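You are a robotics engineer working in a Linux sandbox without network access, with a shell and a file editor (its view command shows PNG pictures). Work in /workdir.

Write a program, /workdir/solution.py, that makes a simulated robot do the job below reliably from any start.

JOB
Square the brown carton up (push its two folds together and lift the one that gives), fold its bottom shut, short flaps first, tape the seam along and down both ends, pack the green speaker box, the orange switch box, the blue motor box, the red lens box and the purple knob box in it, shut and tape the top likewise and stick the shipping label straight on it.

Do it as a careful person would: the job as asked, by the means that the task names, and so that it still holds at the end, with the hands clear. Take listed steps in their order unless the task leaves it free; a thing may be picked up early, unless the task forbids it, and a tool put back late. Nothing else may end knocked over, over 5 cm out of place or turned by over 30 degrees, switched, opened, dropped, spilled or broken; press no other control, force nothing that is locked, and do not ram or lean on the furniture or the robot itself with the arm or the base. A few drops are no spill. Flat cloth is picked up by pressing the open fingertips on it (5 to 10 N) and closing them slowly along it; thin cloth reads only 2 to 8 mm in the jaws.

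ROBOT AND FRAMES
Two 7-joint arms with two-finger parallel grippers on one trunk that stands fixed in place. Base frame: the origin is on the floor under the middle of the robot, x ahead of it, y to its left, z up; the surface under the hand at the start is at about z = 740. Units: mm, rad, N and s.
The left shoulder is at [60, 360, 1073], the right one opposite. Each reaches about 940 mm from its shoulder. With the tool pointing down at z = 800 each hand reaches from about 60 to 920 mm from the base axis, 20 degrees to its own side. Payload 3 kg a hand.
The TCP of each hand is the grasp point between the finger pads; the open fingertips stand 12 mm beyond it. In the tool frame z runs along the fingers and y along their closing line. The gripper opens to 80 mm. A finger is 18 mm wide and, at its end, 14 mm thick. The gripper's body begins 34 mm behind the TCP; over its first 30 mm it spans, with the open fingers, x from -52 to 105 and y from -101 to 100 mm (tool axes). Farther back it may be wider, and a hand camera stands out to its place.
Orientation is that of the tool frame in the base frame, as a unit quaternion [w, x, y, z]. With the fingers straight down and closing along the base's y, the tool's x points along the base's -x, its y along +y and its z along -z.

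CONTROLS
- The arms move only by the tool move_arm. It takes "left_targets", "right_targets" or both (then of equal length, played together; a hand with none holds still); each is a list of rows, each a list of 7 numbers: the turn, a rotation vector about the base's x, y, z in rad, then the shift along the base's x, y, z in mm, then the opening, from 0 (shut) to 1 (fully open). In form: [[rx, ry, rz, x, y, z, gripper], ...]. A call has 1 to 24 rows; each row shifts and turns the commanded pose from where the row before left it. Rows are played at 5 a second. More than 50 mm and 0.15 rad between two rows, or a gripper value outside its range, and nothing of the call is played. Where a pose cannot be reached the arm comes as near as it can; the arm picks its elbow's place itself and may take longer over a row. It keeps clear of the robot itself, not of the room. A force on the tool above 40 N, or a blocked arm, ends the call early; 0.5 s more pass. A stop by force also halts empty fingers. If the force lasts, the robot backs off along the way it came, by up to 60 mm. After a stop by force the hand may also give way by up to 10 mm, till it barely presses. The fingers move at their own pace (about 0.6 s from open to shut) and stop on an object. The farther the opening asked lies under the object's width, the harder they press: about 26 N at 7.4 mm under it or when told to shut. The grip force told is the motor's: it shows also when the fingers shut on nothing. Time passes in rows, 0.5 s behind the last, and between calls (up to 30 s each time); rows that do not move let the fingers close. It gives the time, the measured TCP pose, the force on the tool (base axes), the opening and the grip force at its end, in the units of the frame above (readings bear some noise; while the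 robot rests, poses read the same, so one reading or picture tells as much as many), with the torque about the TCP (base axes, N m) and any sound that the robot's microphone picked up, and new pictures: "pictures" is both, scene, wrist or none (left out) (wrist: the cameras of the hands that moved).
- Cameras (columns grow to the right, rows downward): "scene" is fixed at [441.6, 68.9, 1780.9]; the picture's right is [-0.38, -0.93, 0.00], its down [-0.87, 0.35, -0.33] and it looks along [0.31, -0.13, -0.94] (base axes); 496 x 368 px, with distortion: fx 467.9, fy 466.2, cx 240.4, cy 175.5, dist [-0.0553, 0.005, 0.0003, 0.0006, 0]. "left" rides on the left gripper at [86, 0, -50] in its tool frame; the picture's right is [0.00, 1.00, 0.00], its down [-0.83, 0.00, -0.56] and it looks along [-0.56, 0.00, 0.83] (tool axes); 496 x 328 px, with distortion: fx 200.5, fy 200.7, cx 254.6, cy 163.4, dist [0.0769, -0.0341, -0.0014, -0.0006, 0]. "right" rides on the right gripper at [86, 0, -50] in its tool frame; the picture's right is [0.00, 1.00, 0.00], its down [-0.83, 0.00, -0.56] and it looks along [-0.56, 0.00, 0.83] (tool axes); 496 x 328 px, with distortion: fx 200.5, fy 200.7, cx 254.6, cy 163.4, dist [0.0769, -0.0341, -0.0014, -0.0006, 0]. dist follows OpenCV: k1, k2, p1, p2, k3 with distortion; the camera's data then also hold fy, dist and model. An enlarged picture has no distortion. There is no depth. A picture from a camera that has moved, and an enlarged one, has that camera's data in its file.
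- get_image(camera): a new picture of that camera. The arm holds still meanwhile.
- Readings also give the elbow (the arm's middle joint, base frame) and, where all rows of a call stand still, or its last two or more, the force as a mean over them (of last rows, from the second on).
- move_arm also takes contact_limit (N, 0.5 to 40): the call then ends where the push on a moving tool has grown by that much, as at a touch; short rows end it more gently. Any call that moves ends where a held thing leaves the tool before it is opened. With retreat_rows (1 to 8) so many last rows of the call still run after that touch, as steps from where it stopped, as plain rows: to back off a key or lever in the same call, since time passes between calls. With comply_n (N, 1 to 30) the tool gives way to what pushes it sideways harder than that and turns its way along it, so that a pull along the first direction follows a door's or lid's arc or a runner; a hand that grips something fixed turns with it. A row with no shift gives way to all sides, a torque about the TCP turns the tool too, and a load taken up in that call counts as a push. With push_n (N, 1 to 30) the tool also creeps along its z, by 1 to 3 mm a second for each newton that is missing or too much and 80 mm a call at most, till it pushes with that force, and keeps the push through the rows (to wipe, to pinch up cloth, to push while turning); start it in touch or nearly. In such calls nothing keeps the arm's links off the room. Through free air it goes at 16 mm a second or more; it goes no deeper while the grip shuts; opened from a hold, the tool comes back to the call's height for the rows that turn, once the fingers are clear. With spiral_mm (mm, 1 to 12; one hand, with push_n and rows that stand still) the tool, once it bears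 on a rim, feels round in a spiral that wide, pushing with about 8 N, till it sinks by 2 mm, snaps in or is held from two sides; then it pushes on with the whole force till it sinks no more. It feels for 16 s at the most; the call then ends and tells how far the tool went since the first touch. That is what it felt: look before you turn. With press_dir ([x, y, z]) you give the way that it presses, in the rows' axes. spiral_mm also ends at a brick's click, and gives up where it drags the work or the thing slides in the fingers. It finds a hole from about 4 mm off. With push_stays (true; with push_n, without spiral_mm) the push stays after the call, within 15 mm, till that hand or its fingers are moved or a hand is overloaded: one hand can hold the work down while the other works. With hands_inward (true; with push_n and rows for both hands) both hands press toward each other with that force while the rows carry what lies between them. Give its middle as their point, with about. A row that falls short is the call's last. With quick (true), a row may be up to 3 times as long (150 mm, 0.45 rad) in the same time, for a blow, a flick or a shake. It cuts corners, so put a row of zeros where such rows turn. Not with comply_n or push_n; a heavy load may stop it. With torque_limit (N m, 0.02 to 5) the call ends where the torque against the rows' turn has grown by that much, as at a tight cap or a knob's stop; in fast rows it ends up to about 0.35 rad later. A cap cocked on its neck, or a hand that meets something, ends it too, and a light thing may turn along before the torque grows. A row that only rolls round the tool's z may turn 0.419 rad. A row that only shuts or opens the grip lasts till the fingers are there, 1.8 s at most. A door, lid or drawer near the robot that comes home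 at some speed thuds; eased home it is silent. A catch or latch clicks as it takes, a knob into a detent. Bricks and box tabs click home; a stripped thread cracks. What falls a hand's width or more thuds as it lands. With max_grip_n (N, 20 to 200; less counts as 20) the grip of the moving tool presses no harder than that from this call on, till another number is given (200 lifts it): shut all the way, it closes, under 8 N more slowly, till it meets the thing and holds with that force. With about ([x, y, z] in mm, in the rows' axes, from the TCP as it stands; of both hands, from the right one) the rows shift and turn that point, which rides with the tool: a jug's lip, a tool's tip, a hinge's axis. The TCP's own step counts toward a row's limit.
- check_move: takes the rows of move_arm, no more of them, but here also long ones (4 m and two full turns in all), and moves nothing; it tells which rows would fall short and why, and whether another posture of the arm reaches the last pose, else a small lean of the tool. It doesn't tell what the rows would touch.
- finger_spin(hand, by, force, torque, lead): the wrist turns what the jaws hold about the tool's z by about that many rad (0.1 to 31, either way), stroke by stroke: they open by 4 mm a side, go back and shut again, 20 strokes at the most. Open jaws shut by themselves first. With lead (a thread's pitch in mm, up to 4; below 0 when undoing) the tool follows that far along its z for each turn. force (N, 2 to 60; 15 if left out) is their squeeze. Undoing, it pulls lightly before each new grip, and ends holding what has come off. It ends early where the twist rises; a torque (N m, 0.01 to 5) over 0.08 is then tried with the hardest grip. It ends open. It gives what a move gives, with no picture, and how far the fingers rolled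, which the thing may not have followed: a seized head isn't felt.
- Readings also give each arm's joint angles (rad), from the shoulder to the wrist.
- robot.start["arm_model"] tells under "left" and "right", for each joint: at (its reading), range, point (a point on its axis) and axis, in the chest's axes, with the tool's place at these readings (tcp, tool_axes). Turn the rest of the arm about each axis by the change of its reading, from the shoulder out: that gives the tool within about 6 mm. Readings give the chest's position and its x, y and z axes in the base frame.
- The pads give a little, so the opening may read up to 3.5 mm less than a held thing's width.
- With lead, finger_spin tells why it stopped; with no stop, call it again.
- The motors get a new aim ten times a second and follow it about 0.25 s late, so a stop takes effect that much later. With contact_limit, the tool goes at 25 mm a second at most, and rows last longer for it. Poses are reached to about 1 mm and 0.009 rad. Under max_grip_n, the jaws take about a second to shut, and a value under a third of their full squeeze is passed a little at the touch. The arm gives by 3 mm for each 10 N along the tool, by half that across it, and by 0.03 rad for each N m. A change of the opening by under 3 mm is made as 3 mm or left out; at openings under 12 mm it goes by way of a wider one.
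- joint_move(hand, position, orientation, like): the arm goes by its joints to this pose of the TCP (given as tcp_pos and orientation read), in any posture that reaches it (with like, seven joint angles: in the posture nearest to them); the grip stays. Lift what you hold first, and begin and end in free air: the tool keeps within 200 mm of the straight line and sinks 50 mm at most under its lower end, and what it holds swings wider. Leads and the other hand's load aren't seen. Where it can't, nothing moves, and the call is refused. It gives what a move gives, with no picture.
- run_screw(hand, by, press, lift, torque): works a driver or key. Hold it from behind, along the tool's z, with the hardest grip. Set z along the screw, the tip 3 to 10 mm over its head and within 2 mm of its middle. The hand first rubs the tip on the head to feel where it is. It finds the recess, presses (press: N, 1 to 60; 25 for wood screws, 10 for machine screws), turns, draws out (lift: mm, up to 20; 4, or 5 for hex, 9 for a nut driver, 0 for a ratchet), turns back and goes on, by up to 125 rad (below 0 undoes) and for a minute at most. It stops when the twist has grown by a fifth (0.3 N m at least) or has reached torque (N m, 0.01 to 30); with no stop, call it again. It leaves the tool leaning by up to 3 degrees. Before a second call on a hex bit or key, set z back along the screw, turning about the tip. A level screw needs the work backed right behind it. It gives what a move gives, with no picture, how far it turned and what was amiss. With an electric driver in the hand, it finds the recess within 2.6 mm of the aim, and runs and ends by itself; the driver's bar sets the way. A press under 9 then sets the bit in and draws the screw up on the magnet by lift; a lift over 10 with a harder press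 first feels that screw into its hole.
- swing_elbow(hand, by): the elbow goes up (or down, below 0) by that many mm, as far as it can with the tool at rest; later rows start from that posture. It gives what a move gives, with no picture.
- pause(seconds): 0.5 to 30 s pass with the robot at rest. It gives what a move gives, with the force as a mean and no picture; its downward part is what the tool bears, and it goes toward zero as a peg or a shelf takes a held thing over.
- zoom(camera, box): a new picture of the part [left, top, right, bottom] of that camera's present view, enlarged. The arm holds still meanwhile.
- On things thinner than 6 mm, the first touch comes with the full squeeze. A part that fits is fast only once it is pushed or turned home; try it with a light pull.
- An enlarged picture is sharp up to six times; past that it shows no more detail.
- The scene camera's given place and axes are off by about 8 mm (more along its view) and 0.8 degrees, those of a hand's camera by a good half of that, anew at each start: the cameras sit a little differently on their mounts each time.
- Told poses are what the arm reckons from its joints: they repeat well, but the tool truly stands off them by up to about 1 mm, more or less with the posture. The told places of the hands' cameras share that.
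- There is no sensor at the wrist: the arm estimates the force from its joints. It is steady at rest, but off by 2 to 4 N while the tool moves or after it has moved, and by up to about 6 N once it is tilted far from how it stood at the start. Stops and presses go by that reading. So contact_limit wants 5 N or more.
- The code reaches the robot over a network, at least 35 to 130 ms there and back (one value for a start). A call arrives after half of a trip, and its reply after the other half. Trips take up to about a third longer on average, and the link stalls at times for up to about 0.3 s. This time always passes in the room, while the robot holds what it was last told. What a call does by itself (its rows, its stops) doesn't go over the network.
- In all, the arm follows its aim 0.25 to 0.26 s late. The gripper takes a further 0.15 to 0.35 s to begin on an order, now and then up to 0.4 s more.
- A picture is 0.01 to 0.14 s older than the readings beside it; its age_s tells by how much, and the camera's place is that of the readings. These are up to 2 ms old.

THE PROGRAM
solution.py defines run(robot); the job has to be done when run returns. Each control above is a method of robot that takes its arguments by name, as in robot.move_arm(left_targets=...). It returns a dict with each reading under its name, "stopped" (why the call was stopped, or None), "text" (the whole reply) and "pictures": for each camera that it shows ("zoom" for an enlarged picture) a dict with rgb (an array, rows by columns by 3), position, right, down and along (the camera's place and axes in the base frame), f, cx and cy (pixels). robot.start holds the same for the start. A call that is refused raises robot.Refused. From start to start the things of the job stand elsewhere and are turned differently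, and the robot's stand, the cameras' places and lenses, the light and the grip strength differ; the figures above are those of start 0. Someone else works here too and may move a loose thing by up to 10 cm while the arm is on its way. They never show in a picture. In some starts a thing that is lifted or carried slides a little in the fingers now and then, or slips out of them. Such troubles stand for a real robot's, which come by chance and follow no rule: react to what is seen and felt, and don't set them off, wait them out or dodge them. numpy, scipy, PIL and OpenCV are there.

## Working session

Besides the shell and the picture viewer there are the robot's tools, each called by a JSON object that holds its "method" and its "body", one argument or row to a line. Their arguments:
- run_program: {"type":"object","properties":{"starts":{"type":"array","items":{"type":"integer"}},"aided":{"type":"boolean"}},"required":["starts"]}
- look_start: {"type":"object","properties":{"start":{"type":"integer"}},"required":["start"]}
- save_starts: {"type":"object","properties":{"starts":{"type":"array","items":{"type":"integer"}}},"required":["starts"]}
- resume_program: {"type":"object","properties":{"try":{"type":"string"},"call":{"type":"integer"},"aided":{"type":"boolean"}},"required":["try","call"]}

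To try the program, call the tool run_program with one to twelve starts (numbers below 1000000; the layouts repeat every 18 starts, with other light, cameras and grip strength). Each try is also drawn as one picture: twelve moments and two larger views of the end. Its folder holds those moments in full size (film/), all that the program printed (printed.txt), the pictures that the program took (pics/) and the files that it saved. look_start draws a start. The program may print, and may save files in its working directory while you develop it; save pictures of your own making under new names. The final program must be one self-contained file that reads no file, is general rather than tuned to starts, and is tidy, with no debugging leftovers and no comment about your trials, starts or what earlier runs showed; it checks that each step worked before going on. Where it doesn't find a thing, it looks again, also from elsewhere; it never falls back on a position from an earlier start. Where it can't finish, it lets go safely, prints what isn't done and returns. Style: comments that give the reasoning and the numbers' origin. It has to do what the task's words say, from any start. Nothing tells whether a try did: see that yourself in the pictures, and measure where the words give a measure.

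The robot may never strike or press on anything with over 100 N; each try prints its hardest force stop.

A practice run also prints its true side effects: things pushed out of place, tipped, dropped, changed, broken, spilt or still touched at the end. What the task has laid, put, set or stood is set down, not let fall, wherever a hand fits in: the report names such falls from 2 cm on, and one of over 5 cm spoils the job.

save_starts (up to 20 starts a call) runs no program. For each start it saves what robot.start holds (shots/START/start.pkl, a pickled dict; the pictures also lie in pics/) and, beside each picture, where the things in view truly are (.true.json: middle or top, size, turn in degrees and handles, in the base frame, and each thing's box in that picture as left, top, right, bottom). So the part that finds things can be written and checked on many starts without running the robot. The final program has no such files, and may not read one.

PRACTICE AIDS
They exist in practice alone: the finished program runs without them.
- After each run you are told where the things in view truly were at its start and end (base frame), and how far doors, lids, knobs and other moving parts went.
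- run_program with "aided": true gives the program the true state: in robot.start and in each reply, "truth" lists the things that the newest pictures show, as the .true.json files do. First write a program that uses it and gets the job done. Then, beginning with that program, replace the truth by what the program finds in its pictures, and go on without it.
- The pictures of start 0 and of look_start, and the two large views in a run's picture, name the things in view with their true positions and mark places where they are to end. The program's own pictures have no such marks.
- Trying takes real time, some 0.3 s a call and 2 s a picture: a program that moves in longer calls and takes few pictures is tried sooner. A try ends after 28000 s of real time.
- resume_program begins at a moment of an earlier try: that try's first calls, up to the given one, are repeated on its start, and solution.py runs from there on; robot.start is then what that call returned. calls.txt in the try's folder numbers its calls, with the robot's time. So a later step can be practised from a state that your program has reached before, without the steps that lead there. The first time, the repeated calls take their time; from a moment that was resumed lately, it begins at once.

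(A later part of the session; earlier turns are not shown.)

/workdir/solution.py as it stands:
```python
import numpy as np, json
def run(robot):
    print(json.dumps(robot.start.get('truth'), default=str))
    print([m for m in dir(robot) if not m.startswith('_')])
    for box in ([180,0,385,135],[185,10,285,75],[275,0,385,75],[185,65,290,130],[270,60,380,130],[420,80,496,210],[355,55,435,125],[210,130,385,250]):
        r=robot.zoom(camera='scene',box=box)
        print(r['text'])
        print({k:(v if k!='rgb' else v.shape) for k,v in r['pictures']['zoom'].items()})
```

{"method": "run_program", "body": {
  "starts": [7],
  "aided": true
}}

```text
start 7: the program ran to its end; ended at 1 s after 8 calls; force stops 0; side effects: none; picture: runs/003_start7/film.png
truly, at the start (base frame, mm): brown carton middle [672.0, 37.0, 742.0], turned -91.0 degrees; green speaker box middle [613.0, 223.0, 757.0], turned -65.0 degrees; brown carton inside top [628.0, 37.0, 818.0], turned -91.0 degrees; orange switch box middle [602.0, 334.0, 757.0], turned -34.0 degrees; blue motor box middle [733.0, 201.0, 757.0], turned -168.0 degrees; red lens box middle [712.0, 387.0, 757.0], turned 113.0 degrees; purple knob box middle [868.0, 366.0, 757.0], turned 147.0 degrees; shipping label middle [894.0, -304.0, 815.0], turned -87.0 degrees; brown carton back bottom flap middle [582.0, -112.0, 751.0], turned to 0.0 degrees (shut 90.0, open 0.0); brown carton right bottom flap middle [586.0, -148.0, 744.0], turned to -0.0 degrees (shut 90.0, open 0.0); brown carton front bottom flap middle [583.0, 37.0, 742.0], turned to 0.0 degrees (shut 90.0, open 0.0); brown carton left bottom flap middle [588.0, 73.0, 748.0], turned to 0.0 degrees (shut 90.0, open 0.0); brown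 carton back wall middle [671.0, -113.0, 751.0], turned to 178.0 degrees (shut 90.0, open 0.0); brown carton left wall middle [673.0, 72.0, 748.0], turned to 2.0 degrees (shut 90.0, open 0.0)
truly, at the end (base frame, mm): brown carton middle [672.0, 37.0, 742.0], turned -91.0 degrees; green speaker box middle [613.0, 223.0, 757.0], turned -65.0 degrees; brown carton inside top [628.0, 37.0, 818.0], turned -91.0 degrees; orange switch box middle [602.0, 334.0, 757.0], turned -34.0 degrees; blue motor box middle [733.0, 201.0, 757.0], turned -168.0 degrees; red lens box middle [712.0, 387.0, 757.0], turned 113.0 degrees; purple knob box middle [868.0, 366.0, 757.0], turned 147.0 degrees; shipping label middle [894.0, -304.0, 815.0], turned -87.0 degrees; brown carton back bottom flap middle [582.0, -112.0, 751.0], turned to 0.0 degrees (shut 90.0, open 0.0); brown carton right bottom flap middle [586.0, -148.0, 744.0], turned to -0.0 degrees (shut 90.0, open 0.0); brown carton front bottom flap middle [583.0, 37.0, 742.0], turned to 0.0 degrees (shut 90.0, open 0.0); brown carton left bottom flap middle [588.0, 73.0, 748.0], turned to 0.0 degrees (shut 90.0, open 0.0); brown carton back wall middle [671.0, -113.0, 751.0], turned to 178.0 degrees (shut 90.0, open 0.0); brown carton left wall middle [673.0, 72.0, 748.0], turned to 2.0 degrees (shut 90.0, open 0.0)
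truly, parts that move: brown carton back bottom flap turns from 90 (shut) to 0 (open) degrees: 0 at the start, 0 to 0 on the way, 0 at the end; brown carton right bottom flap turns from 90 (shut) to 0 (open) degrees: -0 at the start, -0 to -0 on the way, -0 at the end; brown carton front bottom flap turns from 90 (shut) to 0 (open) degrees: 0 at the start, 0 to 0 on the way, 0 at the end; brown carton left bottom flap turns from 90 (shut) to 0 (open) degrees: 0 at the start, 0 to 0 on the way, 0 at the end; brown carton back wall turns from 90 (shut) to 0 (open) degrees: 178 at the start, 178 to 178 on the way, 178 at the end; brown carton left wall turns from 90 (shut) to 0 (open) degrees: 2 at the start, 2 to 2 on the way, 2 at the end
-3.0, 749.0], "now": 2.0, "shut_open": [90.0, 0.0]}]
['Refused', 'start']
2.39 times; it has an f, cx and cy of its own
{'position': array([ 403.6,  112.8, 1778.2]), 'right': array([-0.0201, -0.9998,  0.    ]), 'down': array([-0.9575,  0.0193, -0.288 ]), 'along': array([ 0.2879, -0.0058, -0.9576]), 'f': 1023.7, 'cx': 145.7, 'cy': 446.3, 'age_s': 0.072, 'rgb': (369, 496, 3)}
4.91 times; it has an f, cx and cy of its own
{'position': array([ 403.6,  112.8, 1778.2]), 'right': array([-0.0201, -0.9998,  0.    ]), 'down': array([-0.9575,  0.0193, -0.288 ]), 'along': array([ 0.2879, -0.0058, -0.9576]), 'f': 2108.6, 'cx': 274.8, 'cy': 845.1, 'age_s': 0.068, 'rgb': (369, 496, 3)}
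4.43 times; it has an f, cx and cy of its own
{'position': array([ 403.6,  112.8, 1778.2]), 'right': array([-0.0201, -0.9998,  0.    ]), 'down': array([-0.9575,  0.0193, -0.288 ]), 'along': array([ 0.2879, -0.0058, -0.9576]), 'f': 1899.4, 'cx': -153.8, 'cy': 804.3, 'age_s': 0.055, 'rgb': (369, 496, 3)}
4.70 times; it has an f, cx and cy of its own
{'position': array([ 403.6,  112.8, 1778.2]), 'right': array([-0.0201, -0.9998,  0.    ]), 'down': array([-0.9575,  0.0193, -0.288 ]), 'along': array([ 0.2879, -0.0058, -0.9576]), 'f': 2017.4, 'cx': 261.6, 'cy': 553.7, 'age_s': 0.108, 'rgb': (369, 496, 3)}
4.46 times; it has an f, cx and cy of its own
{'position': array([ 403.6,  112.8, 1778.2]), 'right': array([-0.0201, -0.9998,  0.    ]), 'down': array([-0.9575,  0.0193, -0.288 ]), 'along': array([ 0.2879, -0.0058, -0.9576]), 'f': 1912.6, 'cx': -132.3, 'cy': 547.0, 'age_s': 0.084, 'rgb': (369, 496, 3)}
2.77 times; it has an f, cx and cy of its own
{'position': array([ 403.6,  112.8, 1778.2]), 'right': array([-0.0201, -0.9998,  0.    ]), 'down': array([-0.9575,  0.0193, -0.288 ]), 'along': array([ 0.2879, -0.0058, -0.9576]), 'f': 1187.6, 'cx': -248.4, 'cy': 271.1, 'age_s': 0.071, 'rgb': (369, 496, 3)}
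5.13 times; it has an f, cx and cy of its own
{'position': array([ 403.6,  112.8, 1778.2]), 'right': array([-0.0201, -0.9998,  0.    ]), 'down': array([-0.9575,  0.0193, -0.288 ]), 'along': array([ 0.2879, -0.0058, -0.9576]), 'f': 2201.6, 'cx': -554.0, 'cy': 630.1, 'age_s': 0.114, 'rgb': (369, 496, 3)}
2.82 times; it has an f, cx and cy of its own
{'position': array([ 403.6,  112.8, 1778.2]), 'right': array([-0.0201, -0.9998,  0.    ]), 'down': array([-0.9575,  0.0193, -0.288 ]), 'along': array([ 0.2879, -0.0058, -0.9576]), 'f': 1208.6, 'cx': 85.6, 'cy': 142.9, 'age_s': 0.11, 'rgb': (369, 496, 3)}
```

```bash
cd /workdir; ls -R runs/003_start7; cat runs/003_start7/calls.txt; cat > tmp/mont.py <<'E'
import sys,numpy as np,cv2,os
from PIL import Image
# usage: mont.py out cols files...
out=sys.argv[1]; cols=int(sys.argv[2]); fs=sys.argv[3:]
sc=float(os.environ.get('SC','1'))
ims=[]
for f in fs:
    im=np.array(Image.open(f).convert('RGB'))
    if sc!=1: im=cv2.resize(im,None,fx=sc,fy=sc,interpolation=cv2.INTER_AREA if sc<1 else cv2.INTER_CUBIC)
    im=im.copy()
    cv2.putText(im,os.path.basename(f)[:-4],(3,14),0,0.5,(0,0,0),3)
    cv2.putText(im,os.path.basename(f)[:-4],(3,14),0,0.5,(255,255,0),1)
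    ims.append(im)
H=max(i.shape[0] for i in ims);W=max(i.shape[1] for i in ims)
rows=(len(ims)+cols-1)//cols
M=np.zeros((rows*H,cols*W,3),np.uint8)
for k,i in enumerate(ims):
    M[k//cols*H:k//cols*H+i.shape[0],k%cols*W:k%cols*W+i.shape[1]]=i
Image.fromarray(M).save(out)
E
python3 tmp/mont.py tmp/m.png 3 runs/003_start7/pics/*zoom*.png
```

```text
runs/003_start7:
calls.txt
film
film.png
pics
printed.txt
solution.py

runs/003_start7/film:
00_0s.png
01_0s.png
02_0s.png
03_0s.png
04_0s.png
05_0s.png
06_1s.png
07_1s.png
08_1s.png
09_1s.png
10_1s.png
11_1s.png

runs/003_start7/pics:
000_left.json
000_left.png
000_right.json
000_right.png
000_scene.json
000_scene.png
001_zoom.json
001_zoom.png
002_zoom.json
002_zoom.png
003_zoom.json
003_zoom.png
004_zoom.json
004_zoom.png
005_zoom.json
005_zoom.png
006_zoom.json
006_zoom.png
007_zoom.json
007_zoom.png
008_zoom.json
008_zoom.png
1 0.1 s zoom
2 0.2 s zoom
3 0.3 s zoom
4 0.5 s zoom
5 0.6 s zoom
6 0.7 s zoom
7 0.8 s zoom
8 0.9 s zoom
```

View /workdir/tmp/m.png

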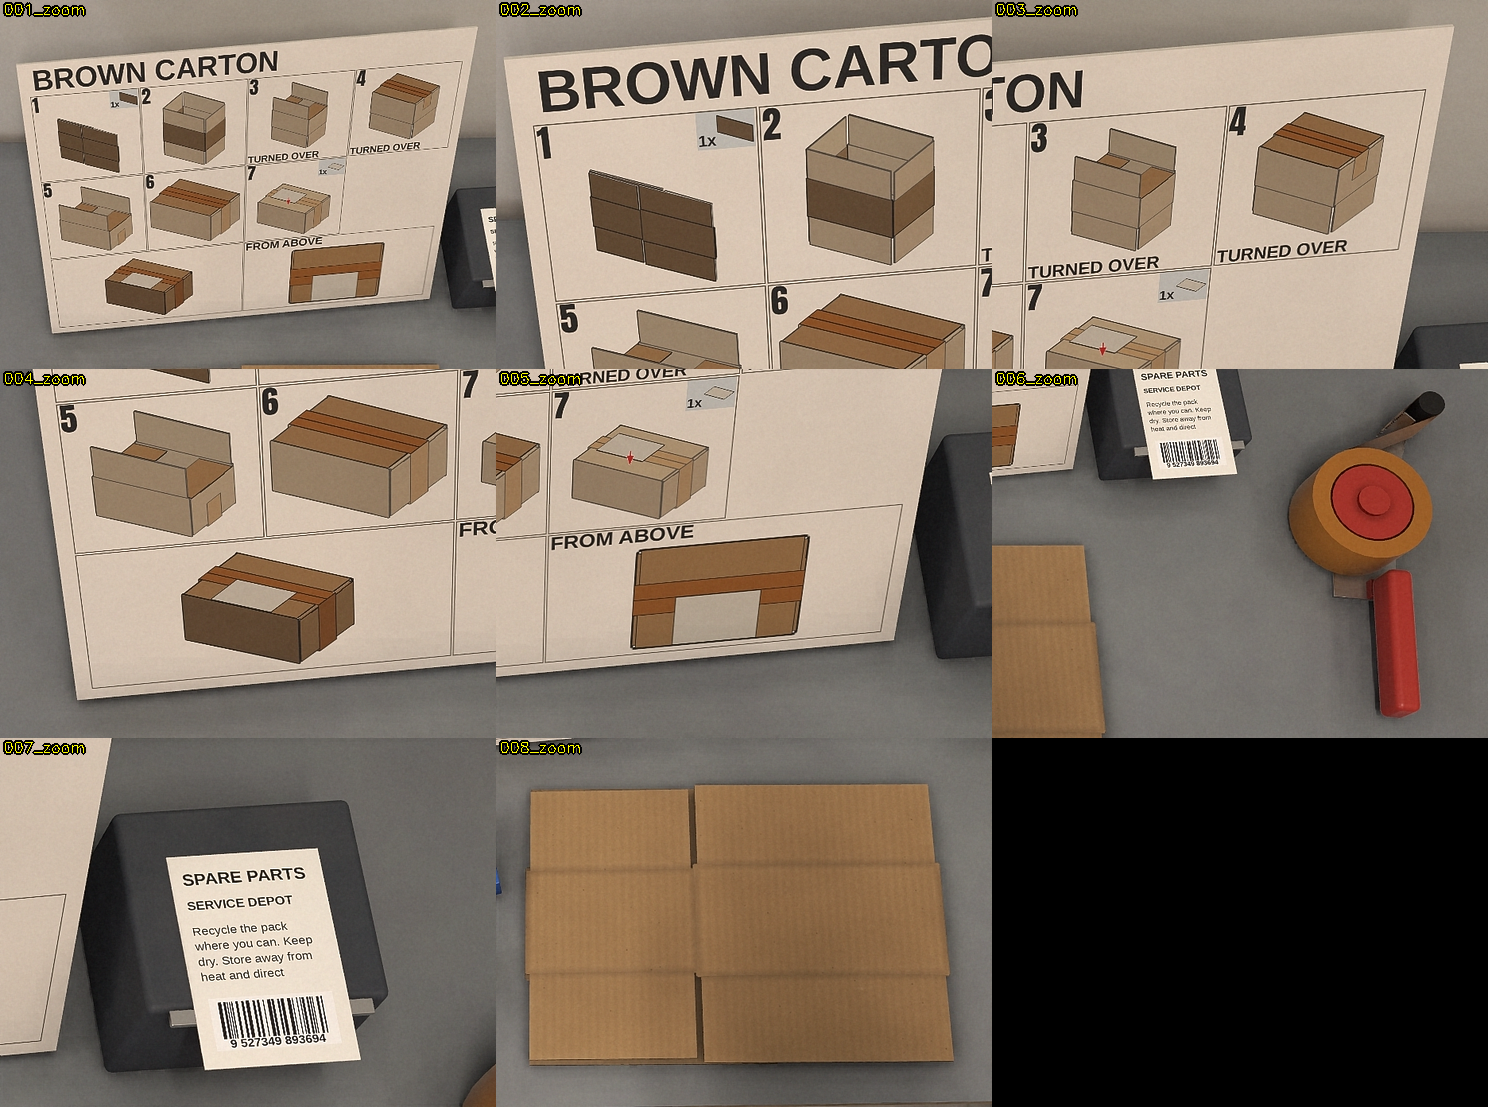

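View /workdir/runs/003_start7/film.png

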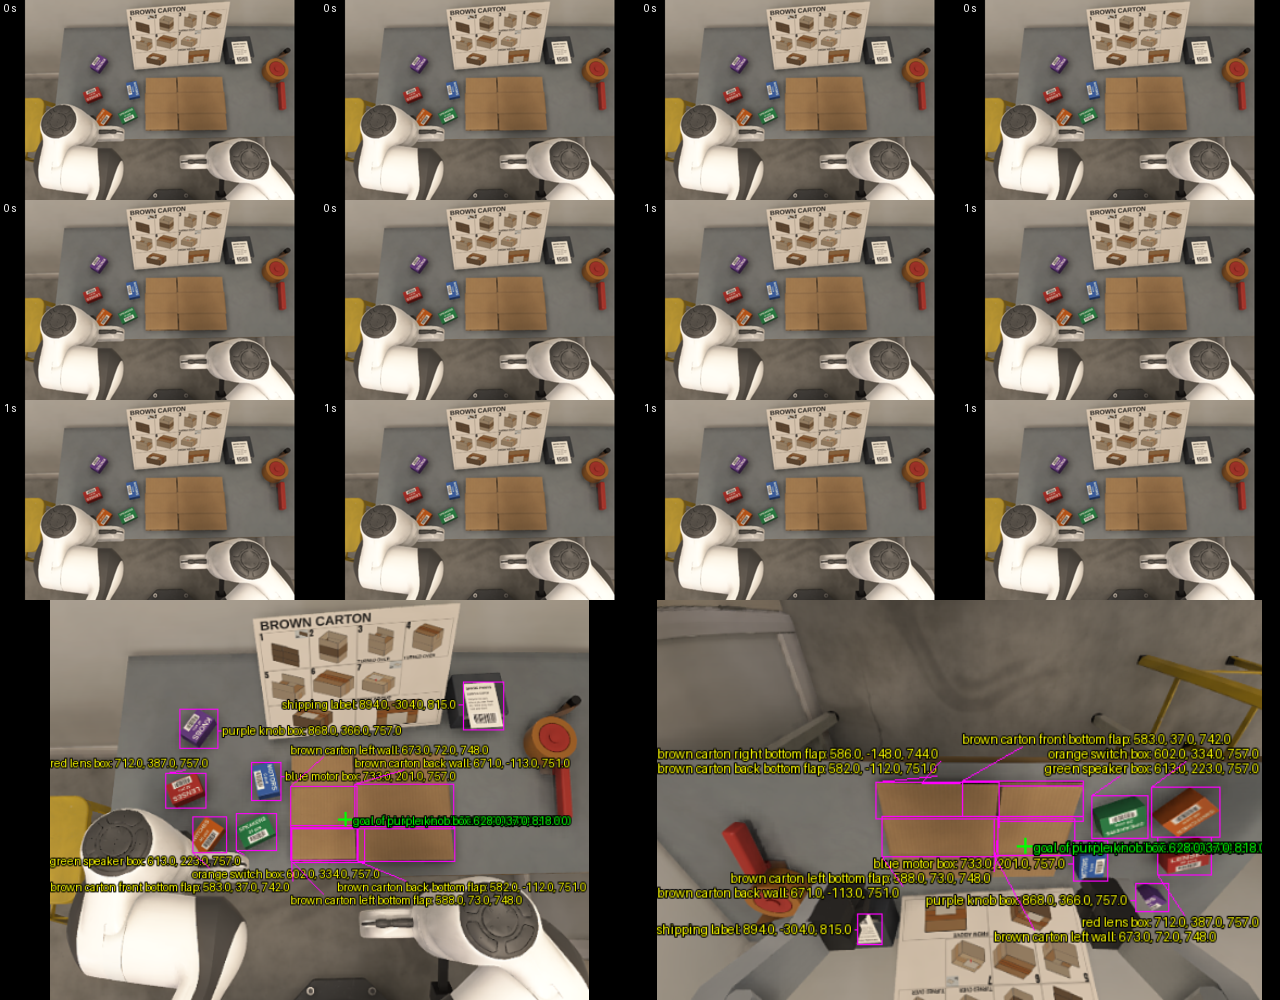

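```bash
cd /workdir; mkdir -p dev; cat > dev/lib0.py <<'E'
import json
import numpy as np
import cv2
from scipy.spatial.transform import Rotation as Rot

np.set_printoptions(precision=1, suppress=True, linewidth=200)
EX, EY, EZ = np.eye(3)
def vec(*a): return np.array(a, float)
def unit(v): return np.asarray(v, float) / np.linalg.norm(v)
def rot(axis, deg): return Rot.from_rotvec(unit(axis) * np.radians(deg)).as_matrix()
def frame(z, x):
    z = unit(z); x = unit(x - z * np.dot(x, z))
    return np.column_stack([x, np.cross(z, x), z])
DOWN = frame(-EZ, -EX)

class Bot:
    def __init__(s, robot):
        s.r = robot; s.last = robot.start; s.grip = {}
        s.truth = {}
        s.note(robot.start)
        for h in ('left', 'right'):
            s.grip[h] = min(1.0, s.last[h + '_grip_width'] / 80)
    def note(s, r):
        if 'left_tcp_pos' in r: s.last = r
        for t in r.get('truth') or []: s.truth[t['name']] = t
        return r
    def pos(s, h): return np.array(s.last[h + '_tcp_pos'], float)
    def ori(s, h):
        w, x, y, z = s.last[h + '_orientation']
        return Rot.from_quat([x, y, z, w]).as_matrix()
    def force(s, h): return np.array(s.last[h + '_contact_force'], float)
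    def rows(s, h, way, n=None, step=45.0, turn=0.14):
        p, R = s.pos(h), s.ori(h); out = []
        for w in way:
            q = p if w[0] is None else np.asarray(w[0], float)
            Q = R if w[1] is None else w[1]
            g = w[2] if len(w) > 2 and w[2] is not None else s.grip[h]
            rv = Rot.from_matrix(Q @ R.T).as_rotvec()
            k = max(1, int(np.ceil(max(np.linalg.norm(q - p) / step, np.linalg.norm(rv) / turn))))
            out += [list(rv / k) + list((q - p) / k) + [g]] * k
            p, R = q, Q; s.grip[h] = g
        return out
    def go(s, left=None, right=None, step=45.0, turn=0.14, pictures='none', log=True, **kw):
        R = {h: s.rows(h, w, step=step, turn=turn) for h, w in (('left', left), ('right', right)) if w}
        n = max(len(v) for v in R.values())
        for h in R: R[h] += [[0.0] * 6 + [R[h][-1][6]]] * (n - len(R[h]))
        for i in range(0, n, 24):
            a = {h + '_targets': [[float(x) for x in r] for r in v[i:i + 24]] for h, v in R.items()}
            r = s.note(s.r.move_arm(pictures=pictures if i + 24 >= n else 'none', **a, **kw))
            if r['stopped']: break
        if log:
            for h in R: print(' ', h, s.pos(h), 'F', s.force(h), 'w', r[h + '_grip_width'], r[h + '_finger_force'], 'stop:', r['stopped'])
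        return r
    def zoom_at(s, cam, c, size):
        W, H = (496, 368) if cam == 'scene' else (496, 328)
        w = size; hh = size * H / W
        l = min(max(c[0] - w / 2, 0), W - w); t = min(max(c[1] - hh / 2, 0), H - hh)
        return s.note(s.r.zoom(camera=cam, box=[int(l), int(t), int(l + w), int(t + hh)]))
CAM_P = vec(86, 0, -50)
CAM_ALONG = unit([-0.5625, 0, 0.827])
def look_pose(target, direction, dist, up):
    """tool pose whose camera looks along direction at target from dist; up = rough direction of tool x"""
    a = unit(direction); u = unit(up - a * np.dot(up, a))
    # camera axes in tool: along, cu
    cu = unit([0.827, 0, 0.5625])
    R = np.column_stack([a, u, np.cross(a, u)]) @ np.column_stack([CAM_ALONG, cu, np.cross(CAM_ALONG, cu)]).T
    c = np.asarray(target, float) - a * dist
    return c - R @ CAM_P, R
E
cat > dev/mk.sh <<'E'
#!/bin/bash
# mk.sh files... -> solution.py
cd /workdir; cat "$@" > solution.py; python3 -m py_compile solution.py
E
chmod +x dev/mk.sh
cat > dev/e1.py <<'E'
def run(robot):
    b=Bot(robot)
    r=b.go(right=[(vec(650,-450,1000),DOWN)],pictures='both')
    print(r['text'])
    print(json.dumps(r.get('truth')))
    g=b.truth.get('red tape gun'); print(g)
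    c=np.array(g['centre']) if g else vec(700,-500,769)
    nose=c+vec(110,-20,0)
    for tgt,d,dist,up in [(c,vec(0.05,0,-1),260,-EX),(nose,vec(0.05,0,-1),180,-EX),(nose,vec(0.2,-0.7,-0.7),200,vec(-0.2,1,0)*-1*-1),(nose,vec(0.3,0.7,-0.7),200,vec(0,-1,0)),(c,vec(0.5,0,-0.7),250,-EX)]:
        p,R=look_pose(tgt,d,dist,up)
        print(p,R)
        try:
            q=Rot.from_matrix(R).as_quat()
            b.go(right=[(b.pos('right')*[1,1,0]+[0,0,1000],None),(p*[1,1,0]+[0,0,1000],R),(p,R)])
            b.zoom_at('right',(254,163),260)
        except robot.Refused as e: print(e)
    for t in b.truth.values(): print(t)
E
dev/mk.sh dev/lib0.py dev/e1.py
```

```text
(no output)
```

{"method": "run_program", "body": {
  "starts": [7],
  "aided": true
}}

```text
start 7: the program ran to its end; ended at 21 s after 12 calls; force stops 0; side effects: none; picture: runs/004_start7/film.png
truly, at the start (base frame, mm): brown carton middle [672.0, 37.0, 742.0], turned -91.0 degrees; green speaker box middle [613.0, 223.0, 757.0], turned -65.0 degrees; brown carton inside top [628.0, 37.0, 818.0], turned -91.0 degrees; orange switch box middle [602.0, 334.0, 757.0], turned -34.0 degrees; blue motor box middle [733.0, 201.0, 757.0], turned -168.0 degrees; red lens box middle [712.0, 387.0, 757.0], turned 113.0 degrees; purple knob box middle [868.0, 366.0, 757.0], turned 147.0 degrees; shipping label middle [894.0, -304.0, 815.0], turned -87.0 degrees; brown carton back bottom flap middle [582.0, -112.0, 751.0], turned to 0.0 degrees (shut 90.0, open 0.0); brown carton right bottom flap middle [586.0, -148.0, 744.0], turned to -0.0 degrees (shut 90.0, open 0.0); brown carton front bottom flap middle [583.0, 37.0, 742.0], turned to 0.0 degrees (shut 90.0, open 0.0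); brown carton left bottom flap middle [588.0, 73.0, 748.0], turned to 0.0 degrees (shut 90.0, open 0.0); brown carton back wall middle [671.0, -113.0, 751.0], turned to 178.0 degrees (shut 90.0, open 0.0); brown carton left wall middle [673.0, 72.0, 748.0], turned to 2.0 degrees (shut 90.0, open 0.0)
truly, at the end (base frame, mm): brown carton middle [672.0, 37.0, 742.0], turned -91.0 degrees; green speaker box middle [613.0, 223.0, 757.0], turned -65.0 degrees; brown carton inside top [628.0, 37.0, 818.0], turned -91.0 degrees; orange switch box middle [602.0, 334.0, 757.0], turned -34.0 degrees; blue motor box middle [733.0, 201.0, 757.0], turned -168.0 degrees; red lens box middle [712.0, 387.0, 757.0], turned 113.0 degrees; purple knob box middle [868.0, 366.0, 757.0], turned 147.0 degrees; shipping label middle [894.0, -304.0, 815.0], turned -87.0 degrees; red tape gun middle [782.0, -480.0, 769.0], turned -6.0 degrees; label feeder middle [920.0, -303.0, 777.0], turned -87.0 degrees; brown carton right top flap middle [755.0, -149.0, 744.0], turned to -0.0 degrees (shut 90.0, open 0.0); brown carton right wall middle [671.0, -149.0, 744.0], turned to 2.0 degrees (shut 90.0, open 0.0); brown carton left bottom flap middle [588.0, 73.0, 748.0], turned to 0.0 degrees (shut 90.0, open 0.0); brown carton back top flap middle [760.0, -114.0, 751.0], turned to 0.0 degrees (shut 90.0, open 0.0); brown carton back wall middle [671.0, -113.0, 751.0], turned to 178.0 degrees (shut 90.0, open 0.0); brown carton front bottom flap middle [583.0, 37.0, 742.0], turned to 0.0 degrees (shut 90.0, open 0.0)
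truly, parts that move: brown carton back bottom flap turns from 90 (shut) to 0 (open) degrees: 0 at the start, 0 to 0 on the way, 0 at the end; brown carton right bottom flap turns from 90 (shut) to 0 (open) degrees: -0 at the start, -0 to -0 on the way, -0 at the end; brown carton front bottom flap turns from 90 (shut) to 0 (open) degrees: 0 at the start, 0 to 0 on the way, 0 at the end; brown carton left bottom flap turns from 90 (shut) to 0 (open) degrees: 0 at the start, 0 to 0 on the way, 0 at the end; brown carton back wall turns from 90 (shut) to 0 (open) degrees: 178 at the start, 178 to 178 on the way, 178 at the end; brown carton left wall turns from 90 (shut) to 0 (open) degrees: 2 at the start, 2 to 2 on the way, 2 at the end; brown carton right wall turns from 90 (shut) to 0 (open) degrees: 2 at the start, 2 to 2 on the way, 2 at the end; brown carton right top flap turns from 90 (shut) to 0 (open) degrees: -0 at the start, -0 to -0 on the way, -0 at the end
entre': [868.0, 366.0, 757.0], 'size': [75.0, 50.0, 34.0], 'yaw': 147.0, 'tilt': 0, 'foot_top_z': [740.0, 774.0]}
{'name': 'shipping label', 'centre': [894.0, -304.0, 815.0], 'size': [76.0, 114.0, 0.0], 'yaw': -87.0, 'tilt': 0, 'foot_top_z': [814.0, 816.0]}
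{'name': 'brown carton back bottom flap', 'centre': [582.0, -112.0, 751.0], 'handles': [[552.0, -148.0, 751.0]], 'moves': 'turns', 'axis': [-0.01, -1.0, 0.0], 'pivot': [620.0, -113.0, 751.0], 'now': 0.0, 'shut_open': [90.0, 0.0]}
{'name': 'brown carton right bottom flap', 'centre': [586.0, -148.0, 744.0], 'handles': [[556.0, -123.0, 744.0]], 'moves': 'turns', 'axis': [0.01, 1.0, -0.03], 'pivot': [624.0, -148.0, 744.0], 'now': -0.0, 'shut_open': [90.0, 0.0]}
{'name': 'brown carton front bottom flap', 'centre': [583.0, 37.0, 742.0], 'handles': [[554.0, 73.0, 742.0]], 'moves': 'turns', 'axis': [0.01, 1.0, 0.0], 'pivot': [622.0, 37.0, 742.0], 'now': 0.0, 'shut_open': [90.0, 0.0]}
{'name': 'brown carton left bottom flap', 'centre': [588.0, 73.0, 748.0], 'handles': [[558.0, 49.0, 749.0]], 'moves': 'turns', 'axis': [-0.01, -1.0, 0.03], 'pivot': [626.0, 72.0, 748.0], 'now': 0.0, 'shut_open': [90.0, 0.0]}
{'name': 'brown carton back wall', 'centre': [671.0, -113.0, 751.0], 'moves': 'turns', 'axis': [-1.0, 0.01, 0.0], 'pivot': [670.0, -223.0, 749.0], 'now': 178.0, 'shut_open': [90.0, 0.0]}
{'name': 'brown carton left wall', 'centre': [673.0, 72.0, 748.0], 'moves': 'turns', 'axis': [-1.0, 0.01, 0.0], 'pivot': [672.0, -3.0, 749.0], 'now': 2.0, 'shut_open': [90.0, 0.0]}
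{'name': 'red tape gun', 'centre': [782.0, -480.0, 769.0], 'size': [307.0, 125.0, 58.0], 'yaw': -6.0, 'tilt': 0, 'foot_top_z': [740.0, 798.0], 'handles': [[687.0, -487.0, 769.0]]}
{'name': 'label feeder', 'centre': [920.0, -303.0, 777.0], 'size': [120.0, 118.0, 75.0], 'yaw': -87.0, 'tilt': 0, 'foot_top_z': [740.0, 815.0]}
{'name': 'brown carton right wall', 'centre': [671.0, -149.0, 744.0], 'moves': 'turns', 'axis': [-1.0, 0.01, 0.0], 'pivot': [671.0, -73.0, 743.0], 'now': 2.0, 'shut_open': [90.0, 0.0]}
{'name': 'brown carton right top flap', 'centre': [755.0, -149.0, 744.0], 'handles': [[785.0, -150.0, 744.0]], 'moves': 'turns', 'axis': [-0.01, -1.0, 0.03], 'pivot': [717.0, -149.0, 744.0], 'now': -0.0, 'shut_open': [90.0, 0.0]}
{'name': 'brown carton back top flap', 'centre': [760.0, -114.0, 751.0], 'handles': [[789.0, -114.0, 751.0]], 'moves': 'turns', 'axis': [0.01, 1.0, 0.0], 'pivot': [721.0, -114.0, 751.0], 'now': 0.0, 'shut_open': [90.0, 0.0]}
```

```bash
cd /workdir; cut -c1-400 runs/004_start7/printed.txt | head -70; python3 tmp/mont.py tmp/m.png 3 runs/004_start7/pics/001_right.png runs/004_start7/pics/*zoom*.png
```

```text
  right [ 650.4 -451.  1000. ] F [0.4 3.3 1.3] w 80.1 0.1 stop: None
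t: 2.8
left_tcp_pos: [485.2, 295.9, 1057.3]
left_orientation: [0.0, 0.0, 1.0, 0.0]
left_contact_force: [-0.5, -0.4, 0.5]
left_torque: [0.21, -0.07, -0.17]
left_grip_width: 80.1
left_finger_force: 0.1
left_joint angles: [0.061, -0.34, 0.086, 2.47, 0.033, 1.012, 0.124]
left_elbow: [32.1, 355.0, 1398.0]
right_tcp_pos: [650.4, -451.0, 1000.0]
right_orientation: [-0.001, 0.0, 1.0, 0.002]
right_contact_force: [0.4, 3.3, 1.3]
right_torque: [-0.16, 0.06, -0.02]
right_grip_width: 80.1
right_finger_force: 0.1
right_joint angles: [0.129, 0.23, -0.298, 1.969, 0.086, 0.956, -0.213]
right_elbow: [210.9, -364.9, 1363.2]
right joints allow a turn about the tool's z of: [2.793, -3.491]
chest position: [-0.2, 0.1, 1073.0]
chest axes: [[1.0, -0.0001, 0.0], [0.0001, 1.0, -0.0002], [0.0, 0.0002, 1.0]]
[{"name": "brown carton", "centre": [672.0, 37.0, 742.0], "size": [220.0, 101.0, 4.0], "yaw": -91.0, "tilt": 0, "foot_top_z": [740.0, 743.0]}, {"name": "green speaker box", "centre": [613.0, 223.0, 757.0], "size": [75.0, 50.0, 34.0], "yaw": -65.0, "tilt": 0, "foot_top_z": [740.0, 774.0]}, {"name": "brown carton inside", "top": [628.0, 37.0, 818.0], "size": [208.0, 138.0], "yaw": -91.0}, {"name": "
{'name': 'red tape gun', 'centre': [782.0, -480.0, 769.0], 'size': [307.0, 125.0, 58.0], 'yaw': -6.0, 'tilt': 0, 'foot_top_z': [740.0, 798.0], 'handles': [[687.0, -487.0, 769.0]]}
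[ 816.4 -480.   941.2] [[-0.9  0.  -0.5]
 [ 0.   1.   0. ]
 [ 0.5  0.  -0.9]]
  right [ 761.8 -469.8  999.6] F [-0.3  1.8  2.2] w 80.1 0.1 stop: None
[ 930.4 -500.   861.3] [[-0.9  0.  -0.5]
 [ 0.   1.   0. ]
 [ 0.5  0.  -0.9]]
  right [ 761.8 -469.4 1000. ] F [0.2 2.5 2.4] w 80.1 0.1 stop: None
[ 873.5 -453.4  876.2] [[-0.2  1.   0.1]
 [ 1.   0.2 -0.2]
 [-0.2  0.1 -1. ]]
  right [ 873.9 -453.3  877.2] F [1.4 1.4 1.7] w 80.1 0.1 stop: None
[ 848.6 -543.   870.4] [[ 0.1 -0.9  0.4]
 [-1.   0.   0.1]
 [-0.1 -0.4 -0.9]]
  right [ 848.6 -543.6  869. ] F [-0.7  1.   1.6] w 80.1 0.0 stop: None
[ 723.8 -480.   924.4] [[-1.  0.  0.]
 [ 0.  1.  0.]
 [-0.  0. -1.]]
  right [ 723.7 -480.5  924.7] F [-1.1  1.7  2.9] w 80.1 0.1 stop: None
{'name': 'brown carton', 'centre': [672.0, 37.0, 742.0], 'size': [220.0, 101.0, 4.0], 'yaw': -91.0, 'tilt': 0, 'foot_top_z': [740.0, 743.0]}
{'name': 'green speaker box', 'centre': [613.0, 223.0, 757.0], 'size': [75.0, 50.0, 34.0], 'yaw': -65.0, 'tilt': 0, 'foot_top_z': [740.0, 774.0]}
{'name': 'brown carton inside', 'top': [628.0, 37.0, 818.0], 'size': [208.0, 138.0], 'yaw': -91.0}
{'name': 'orange switch box', 'centre': [602.0, 334.0, 757.0], 'size': [75.0, 50.0, 34.0], 'yaw': -34.0, 'tilt': 0, 'foot_top_z': [740.0, 774.0]}
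{'name': 'blue motor box', 'centre': [733.0, 201.0, 757.0], 'size': [75.0, 50.0, 34.0], 'yaw': -168.0, 'tilt': 0, 'foot_top_z': [740.0, 774.0]}
{'name': 'red lens box', 'centre': [712.0, 387.0, 757.0], 'size': [75.0, 50.0, 34.0], 'yaw': 113.0, 'tilt': 0, 'foot_top_z': [740.0, 774.0]}
{'name': 'purple knob box', 'centre': [868.0, 366.0, 757.0], 'size': [75.0, 50.0, 34.0], 'yaw': 147.0, 'tilt': 0, 'foot_top_z': [740.0, 774.0]}
{'name': 'shipping label', 'centre': [894.0, -304.0, 815.0], 'size': [76.0, 114.0, 0.0], 'yaw': -87.0, 'tilt': 0, 'foot_top_z': [814.0, 816.0]}
{'name': 'brown carton back bottom flap', 'centre': [582.0, -112.0, 751.0], 'handles': [[552.0, -148.0, 751.0]], 'moves': 'turns', 'axis': [-0.01, -1.0, 0.0], 'pivot': [620.0, -113.0, 751.0], 'now': 0.0, 'shut_open': [90.0, 0.0]}
{'name': 'brown carton right bottom flap', 'centre': [586.0, -148.0, 744.0], 'handles': [[556.0, -123.0, 744.0]], 'moves': 'turns', 'axis': [0.01, 1.0, -0.03], 'pivot': [624.0, -148.0, 744.0], 'now': -0.0, 'shut_open': [90.0, 0.0]}
{'name': 'brown carton front bottom flap', 'centre': [583.0, 37.0, 742.0], 'handles': [[554.0, 73.0, 742.0]], 'moves': 'turns', 'axis': [0.01, 1.0, 0.0], 'pivot': [622.0, 37.0, 742.0], 'now': 0.0, 'shut_open': [90.0, 0.0]}
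{'name': 'brown carton left bottom flap', 'centre': [588.0, 73.0, 748.0], 'handles': [[558.0, 49.0, 749.0]], 'moves': 'turns', 'axis': [-0.01, -1.0, 0.03], 'pivot': [626.0, 72.0, 748.0], 'now': 0.0, 'shut_open': [90.0, 0.0]}
{'name': 'brown carton back wall', 'centre': [671.0, -113.0, 751.0], 'moves': 'turns', 'axis': [-1.0, 0.01, 0.0], 'pivot': [670.0, -223.0, 749.0], 'now': 178.0, 'shut_open': [90.0, 0.0]}
{'name': 'brown carton left wall', 'centre': [673.0, 72.0, 748.0], 'moves': 'turns', 'axis': [-1.0, 0.01, 0.0], 'pivot': [672.0, -3.0, 749.0], 'now': 2.0, 'shut_open': [90.0, 0.0]}
{'name': 'red tape gun', 'centre': [782.0, -480.0, 769.0], 'size': [307.0, 125.0, 58.0], 'yaw': -6.0, 'tilt': 0, 'foot_top_z': [740.0, 798.0], 'handles': [[687.0, -487.0, 769.0]]}
{'name': 'label feeder', 'centre': [920.0, -303.0, 777.0], 'size': [120.0, 118.0, 75.0], 'yaw': -87.0, 'tilt': 0, 'foot_top_z': [740.0, 815.0]}
{'name': 'brown carton right wall', 'centre': [671.0, -149.0, 744.0], 'moves': 'turns', 'axis': [-1.0, 0.01, 0.0], 'pivot': [671.0, -73.0, 743.0], 'now': 2.0, 'shut_open': [90.0, 0.0]}
{'name': 'brown carton right top flap', 'centre': [755.0, -149.0, 744.0], 'handles': [[785.0, -150.0, 744.0]], 'moves': 'turns', 'axis': [-0.01, -1.0, 0.03], 'pivot': [717.0, -149.0, 744.0], 'now': -0.0, 'shut_open': [90.0, 0.0]}
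{'name': 'brown carton back top flap', 'centre': [760.0, -114.0, 751.0], 'handles': [[789.0, -114.0, 751.0]], 'moves': 'turns', 'axis': [0.01, 1.0, 0.0], 'pivot': [721.0, -114.0, 751.0], 'now': 0.0, 'shut_open': [90.0, 0.0]}
```

View /workdir/tmp/m.png

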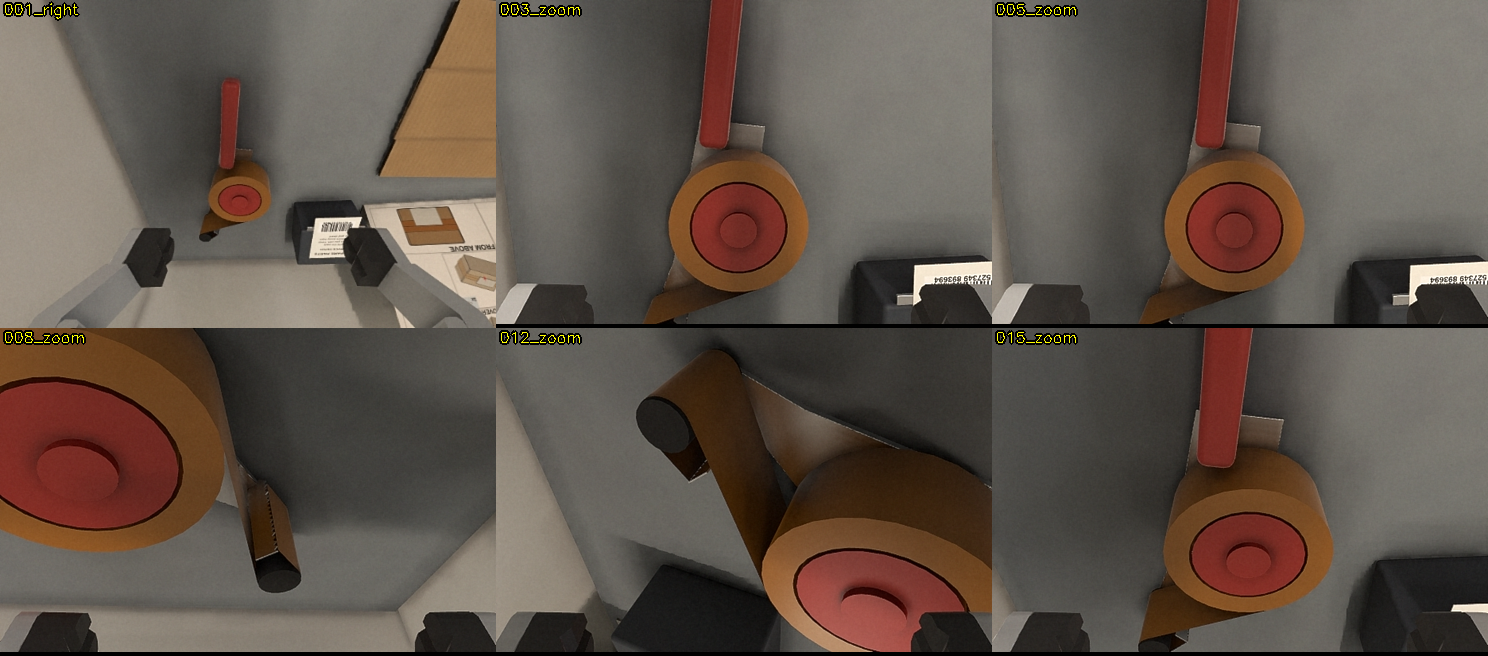

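```bash
cd /workdir; cat > dev/kin.py <<'E'
import pickle, numpy as np
from scipy.spatial.transform import Rotation as Rot
from scipy.optimize import least_squares
AM=pickle.load(open('/workdir/shots/0/start.pkl','rb'))['arm_model']
CH=np.array([0,0,1073.])
def rodr(a,t):
    K=np.array([[0,-a[2],a[1]],[a[2],0,-a[0]],[-a[1],a[0],0]])
    return np.eye(3)+np.sin(t)*K+(1-np.cos(t))*K@K
class Arm:
    def __init__(s,h):
        m=AM[h]; s.at=np.array(m['at']); s.rng=np.array(m['range']); s.P=np.array(m['point'])+CH
        s.A=np.array(m['axis']); s.A/=np.linalg.norm(s.A,axis=1)[:,None]
        s.tcp=np.array(m['tcp'])+CH; s.R=Rot.from_matrix(np.array(m['tool_axes']).T).as_matrix()
    def fk(s,q,full=False):
        R=np.eye(3); t=np.zeros(3); P=[];A=[]
        for i in range(7):
            P.append(R@s.P[i]+t); A.append(R@s.A[i])
            Q=rodr(s.A[i],q[i]-s.at[i]); t=t+R@(s.P[i]-Q@s.P[i]); R=R@Q
        if full: return R@s.tcp+t,R@s.R,np.array(P),np.array(A)
        return R@s.tcp+t,R@s.R
    def ik(s,p,R,q0=None,it=100,mar=0.03,null=0.1):
        q=(s.at if q0 is None else q0).copy(); mid=s.rng.mean(1); half=(s.rng[:,1]-s.rng[:,0])/2
        for k in range(it):
            a,B,P,A=s.fk(q,True)
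            e=np.r_[(p-a)/300,Rot.from_matrix(R@B.T).as_rotvec()]
            if np.linalg.norm(e)<1e-4 and k>10: break
            J=np.vstack([np.cross(A,a-P).T/300,A.T])
            Ji=J.T@np.linalg.inv(J@J.T+1e-3*np.eye(6))
            u=(q-mid)/half
            dq=Ji@e+(np.eye(7)-np.linalg.pinv(J)@J)@(-null*u**5*(k<it*0.7))
            n=np.abs(dq).max()
            if n>0.3: dq*=0.3/n
            q=np.clip(q+dq,s.rng[:,0]+mar,s.rng[:,1]-mar)
        a,B=s.fk(q)
        return q,np.linalg.norm(p-a),np.linalg.norm(Rot.from_matrix(R@B.T).as_rotvec())
    def margin(s,q): return np.minimum(q-s.rng[:,0],s.rng[:,1]-q)
    def best(s,p,R,n=20,seed=0):
        rs=np.random.RandomState(seed); out=[]
        for k in range(n):
            q0=s.at if k==0 else s.rng[:,0]+rs.rand(7)*(s.rng[:,1]-s.rng[:,0])
            q,e,r=s.ik(p,R,q0)
            if e<2 and r<0.02: out.append((s.margin(q).min(),q))
        return sorted(out,key=lambda x:-x[0])
ARM={h:Arm(h) for h in ('left','right')}
E
cat > tmp/t.py <<'E'
import sys; sys.path.insert(0,'/workdir/dev')
from kin import *
from lib0 import *
np.set_printoptions(precision=2)
a=ARM['right']
p,R=a.fk(np.array([0.129, 0.23, -0.298, 1.969, 0.086, 0.956, -0.213])); print(p,R)
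print(a.fk(np.zeros(7),True))
print(a.rng)
R=rot(EY,31)@DOWN; print(R)
for x in (700,740,760,780,816): print(x,a.ik(vec(x,-470,1000),R))
for x in (450,550,650,750,850):
  for z in (780,900,1000,1100):
    R=frame(EX,EZ)
    q,e,r=a.ik(vec(x,-100,z),R,it=300); print(x,z,q,round(e,1),round(r,2),a.fk(q,True)[2][3])
E
python3 tmp/t.py
```

```text
[ 650.77 -450.94 1000.4 ] [[-1. -0. -0.]
 [-0.  1.  0.]
 [ 0.  0. -1.]]
(array([ -27.98, -360.03, 1980.06]), array([[ 1., -0.,  0.],
       [ 0.,  1., -0.],
       [-0.,  0.,  1.]]), array([[  60.  , -360.  , 1073.  ],
       [  60.  , -360.  , 1073.  ],
       [  59.99, -359.98, 1389.01],
       [ 142.49, -359.95, 1388.96],
       [  59.94, -360.  , 1773.  ],
       [  59.94, -360.  , 1773.  ],
       [ -28.06, -360.02, 1880.06]]), array([[ 0.,  0.,  1.],
       [-0.,  1.,  0.],
       [ 0., -0.,  1.],
       [-0.,  1.,  0.],
       [ 0., -0.,  1.],
       [ 0.,  1.,  0.],
       [ 0., -0.,  1.]]))
[[-2.86  2.86]
 [-1.73  1.73]
 [-2.86  2.86]
 [ 0.1   3.04]
 [-2.86  2.86]
 [-0.58  3.12]
 [-3.65  2.08]]
[[-0.86  0.   -0.52]
 [ 0.    1.    0.  ]
 [ 0.52  0.   -0.86]]
700 (array([-0.1 ,  0.81, -0.07,  0.99, -0.04,  1.87, -0.17]), np.float64(6.736317920246208e-08), np.float64(1.5342998854192914e-10))
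740 (array([-0.12,  1.25, -0.1 ,  0.2 ,  0.  ,  2.2 , -0.18]), np.float64(17.367546940680448), np.float64(0.01646606172562268))
760 (array([-0.12,  1.27, -0.09,  0.18,  0.  ,  2.18, -0.17]), np.float64(31.180885078674294), np.float64(0.04772109864172018))
780 (array([-0.09,  0.96, -0.09,  0.76, -0.01,  1.89, -0.17]), np.float64(44.23702756762357), np.float64(0.07822941136538603))
816 (array([-0.09,  0.97, -0.09,  0.75, -0.01,  1.86, -0.16]), np.float64(74.21592566131346), np.float64(0.1003226990686001))
450 780 [ 0.92  0.72  0.04  2.5  -2.19  1.64  0.05] 0.0 0.0 [ 220.71 -143.39 1257.08]
450 900 [ 0.74  0.29  0.19  2.71 -2.22  1.52 -0.15] 0.0 0.0 [ 172.99 -236.42 1353.35]
450 1000 [ 0.61 -0.09  0.29  2.78 -2.19  1.28 -0.34] 0.0 0.0 [  88.27 -311.49 1394.69]
450 1100 [ 0.56 -0.4   0.28  2.77 -2.11  1.02 -0.56] 0.0 0.0 [   4.37 -367.86 1394.68]
550 780 [ 0.88  0.76 -0.13  2.32 -2.35  1.46  0.02] 0.0 0.0 [ 244.03 -151.66 1244.36]
550 900 [ 0.71  0.38 -0.    2.5  -2.41  1.37 -0.17] 0.0 0.0 [ 206.57 -232.93 1335.69]
550 1000 [ 0.58  0.09  0.1   2.56 -2.39  1.2  -0.34] 0.0 0.0 [ 146.18 -293.12 1380.79]
550 1100 [ 0.5  -0.16  0.15  2.54 -2.33  0.98 -0.51] 0.0 0.0 [  80.81 -334.42 1397.88]
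650 780 [ 0.85  0.87 -0.25  2.06 -2.44  1.27 -0.  ] 0.0 0.0 [ 268.85 -153.66 1215.96]
650 900 [ 0.71  0.52 -0.15  2.22 -2.51  1.2  -0.17] 0.0 0.0 [ 240.83 -220.68 1306.5 ]
650 1000 [ 0.59  0.27 -0.04  2.28 -2.51  1.07 -0.33] 0.0 0.0 [ 198.79 -272.22 1355.25]
650 1100 [ 0.49  0.07  0.03  2.26 -2.45  0.89 -0.48] 0.0 0.0 [ 151.94 -308.09 1382.01]
750 780 [ 0.8   1.03 -0.35  1.72 -2.46  1.05 -0.02] 0.0 0.0 [ 297.54 -157.74 1169.43]
750 900 [ 0.69  0.71 -0.26  1.88 -2.55  1.   -0.16] 0.0 0.0 [ 277.72 -206.14 1261.58]
750 1000 [ 0.59  0.48 -0.16  1.93 -2.56  0.9  -0.31] 0.0 0.0 [ 249.51 -248.91 1314.62]
750 1100 [ 0.5   0.32 -0.08  1.91 -2.5   0.76 -0.47] 0.0 0.0 [ 218.09 -281.61 1347.77]
850 780 [ 0.69  1.27 -0.44  1.23 -2.41  0.8  -0.08] 0.0 0.0 [ 331.81 -180.48 1095.91]
850 900 [ 0.64  0.96 -0.34  1.43 -2.51  0.76 -0.18] 0.0 0.0 [ 319.36 -201.3  1192.08]
850 1000 [ 0.56  0.75 -0.25  1.49 -2.53  0.68 -0.31] 0.0 0.0 [ 302.45 -231.08 1249.71]
850 1100 [ 0.48  0.6  -0.17  1.47 -2.47  0.57 -0.49] 0.0 0.0 [ 284.38 -258.41 1287.4 ]
```

```bash
cd /workdir; cat > dev/e2.py <<'E'
def run(robot):
    b=Bot(robot)
    P=vec(560,-150,950)
    p,R=look_pose(P+[0,0,60],vec(0,-1,0),380,vec(0,0,-1))
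    print(p,R)
    b.go(right=[(P,DOWN)],left=[(p,R)])
    b.zoom_at('left',(254,163),220)
    b.go(right=[(P,rot(EZ,90)@DOWN)])
    b.zoom_at('left',(254,163),220)
    b.go(right=[(P+[0,0,60],rot(EZ,90)@DOWN,0.0),(None,None,0)])
    b.zoom_at('left',(254,163),90)
    b.go(right=[(P+[0,0,60],DOWN,0.0)])
    b.zoom_at('left',(254,163),90)
    b.go(right=[(P+[0,0,60],rot(EZ,-90)@DOWN,0.5)])
    b.zoom_at('left',(254,163),160)
    print(b.pos('right'),b.ori('right'))
    b.go(right=[(P+[0,0,60],rot(EX,70)@DOWN,1)])
    b.zoom_at('left',(254,163),200)
E
dev/mk.sh dev/lib0.py dev/e2.py
```

```text
(no output)
```

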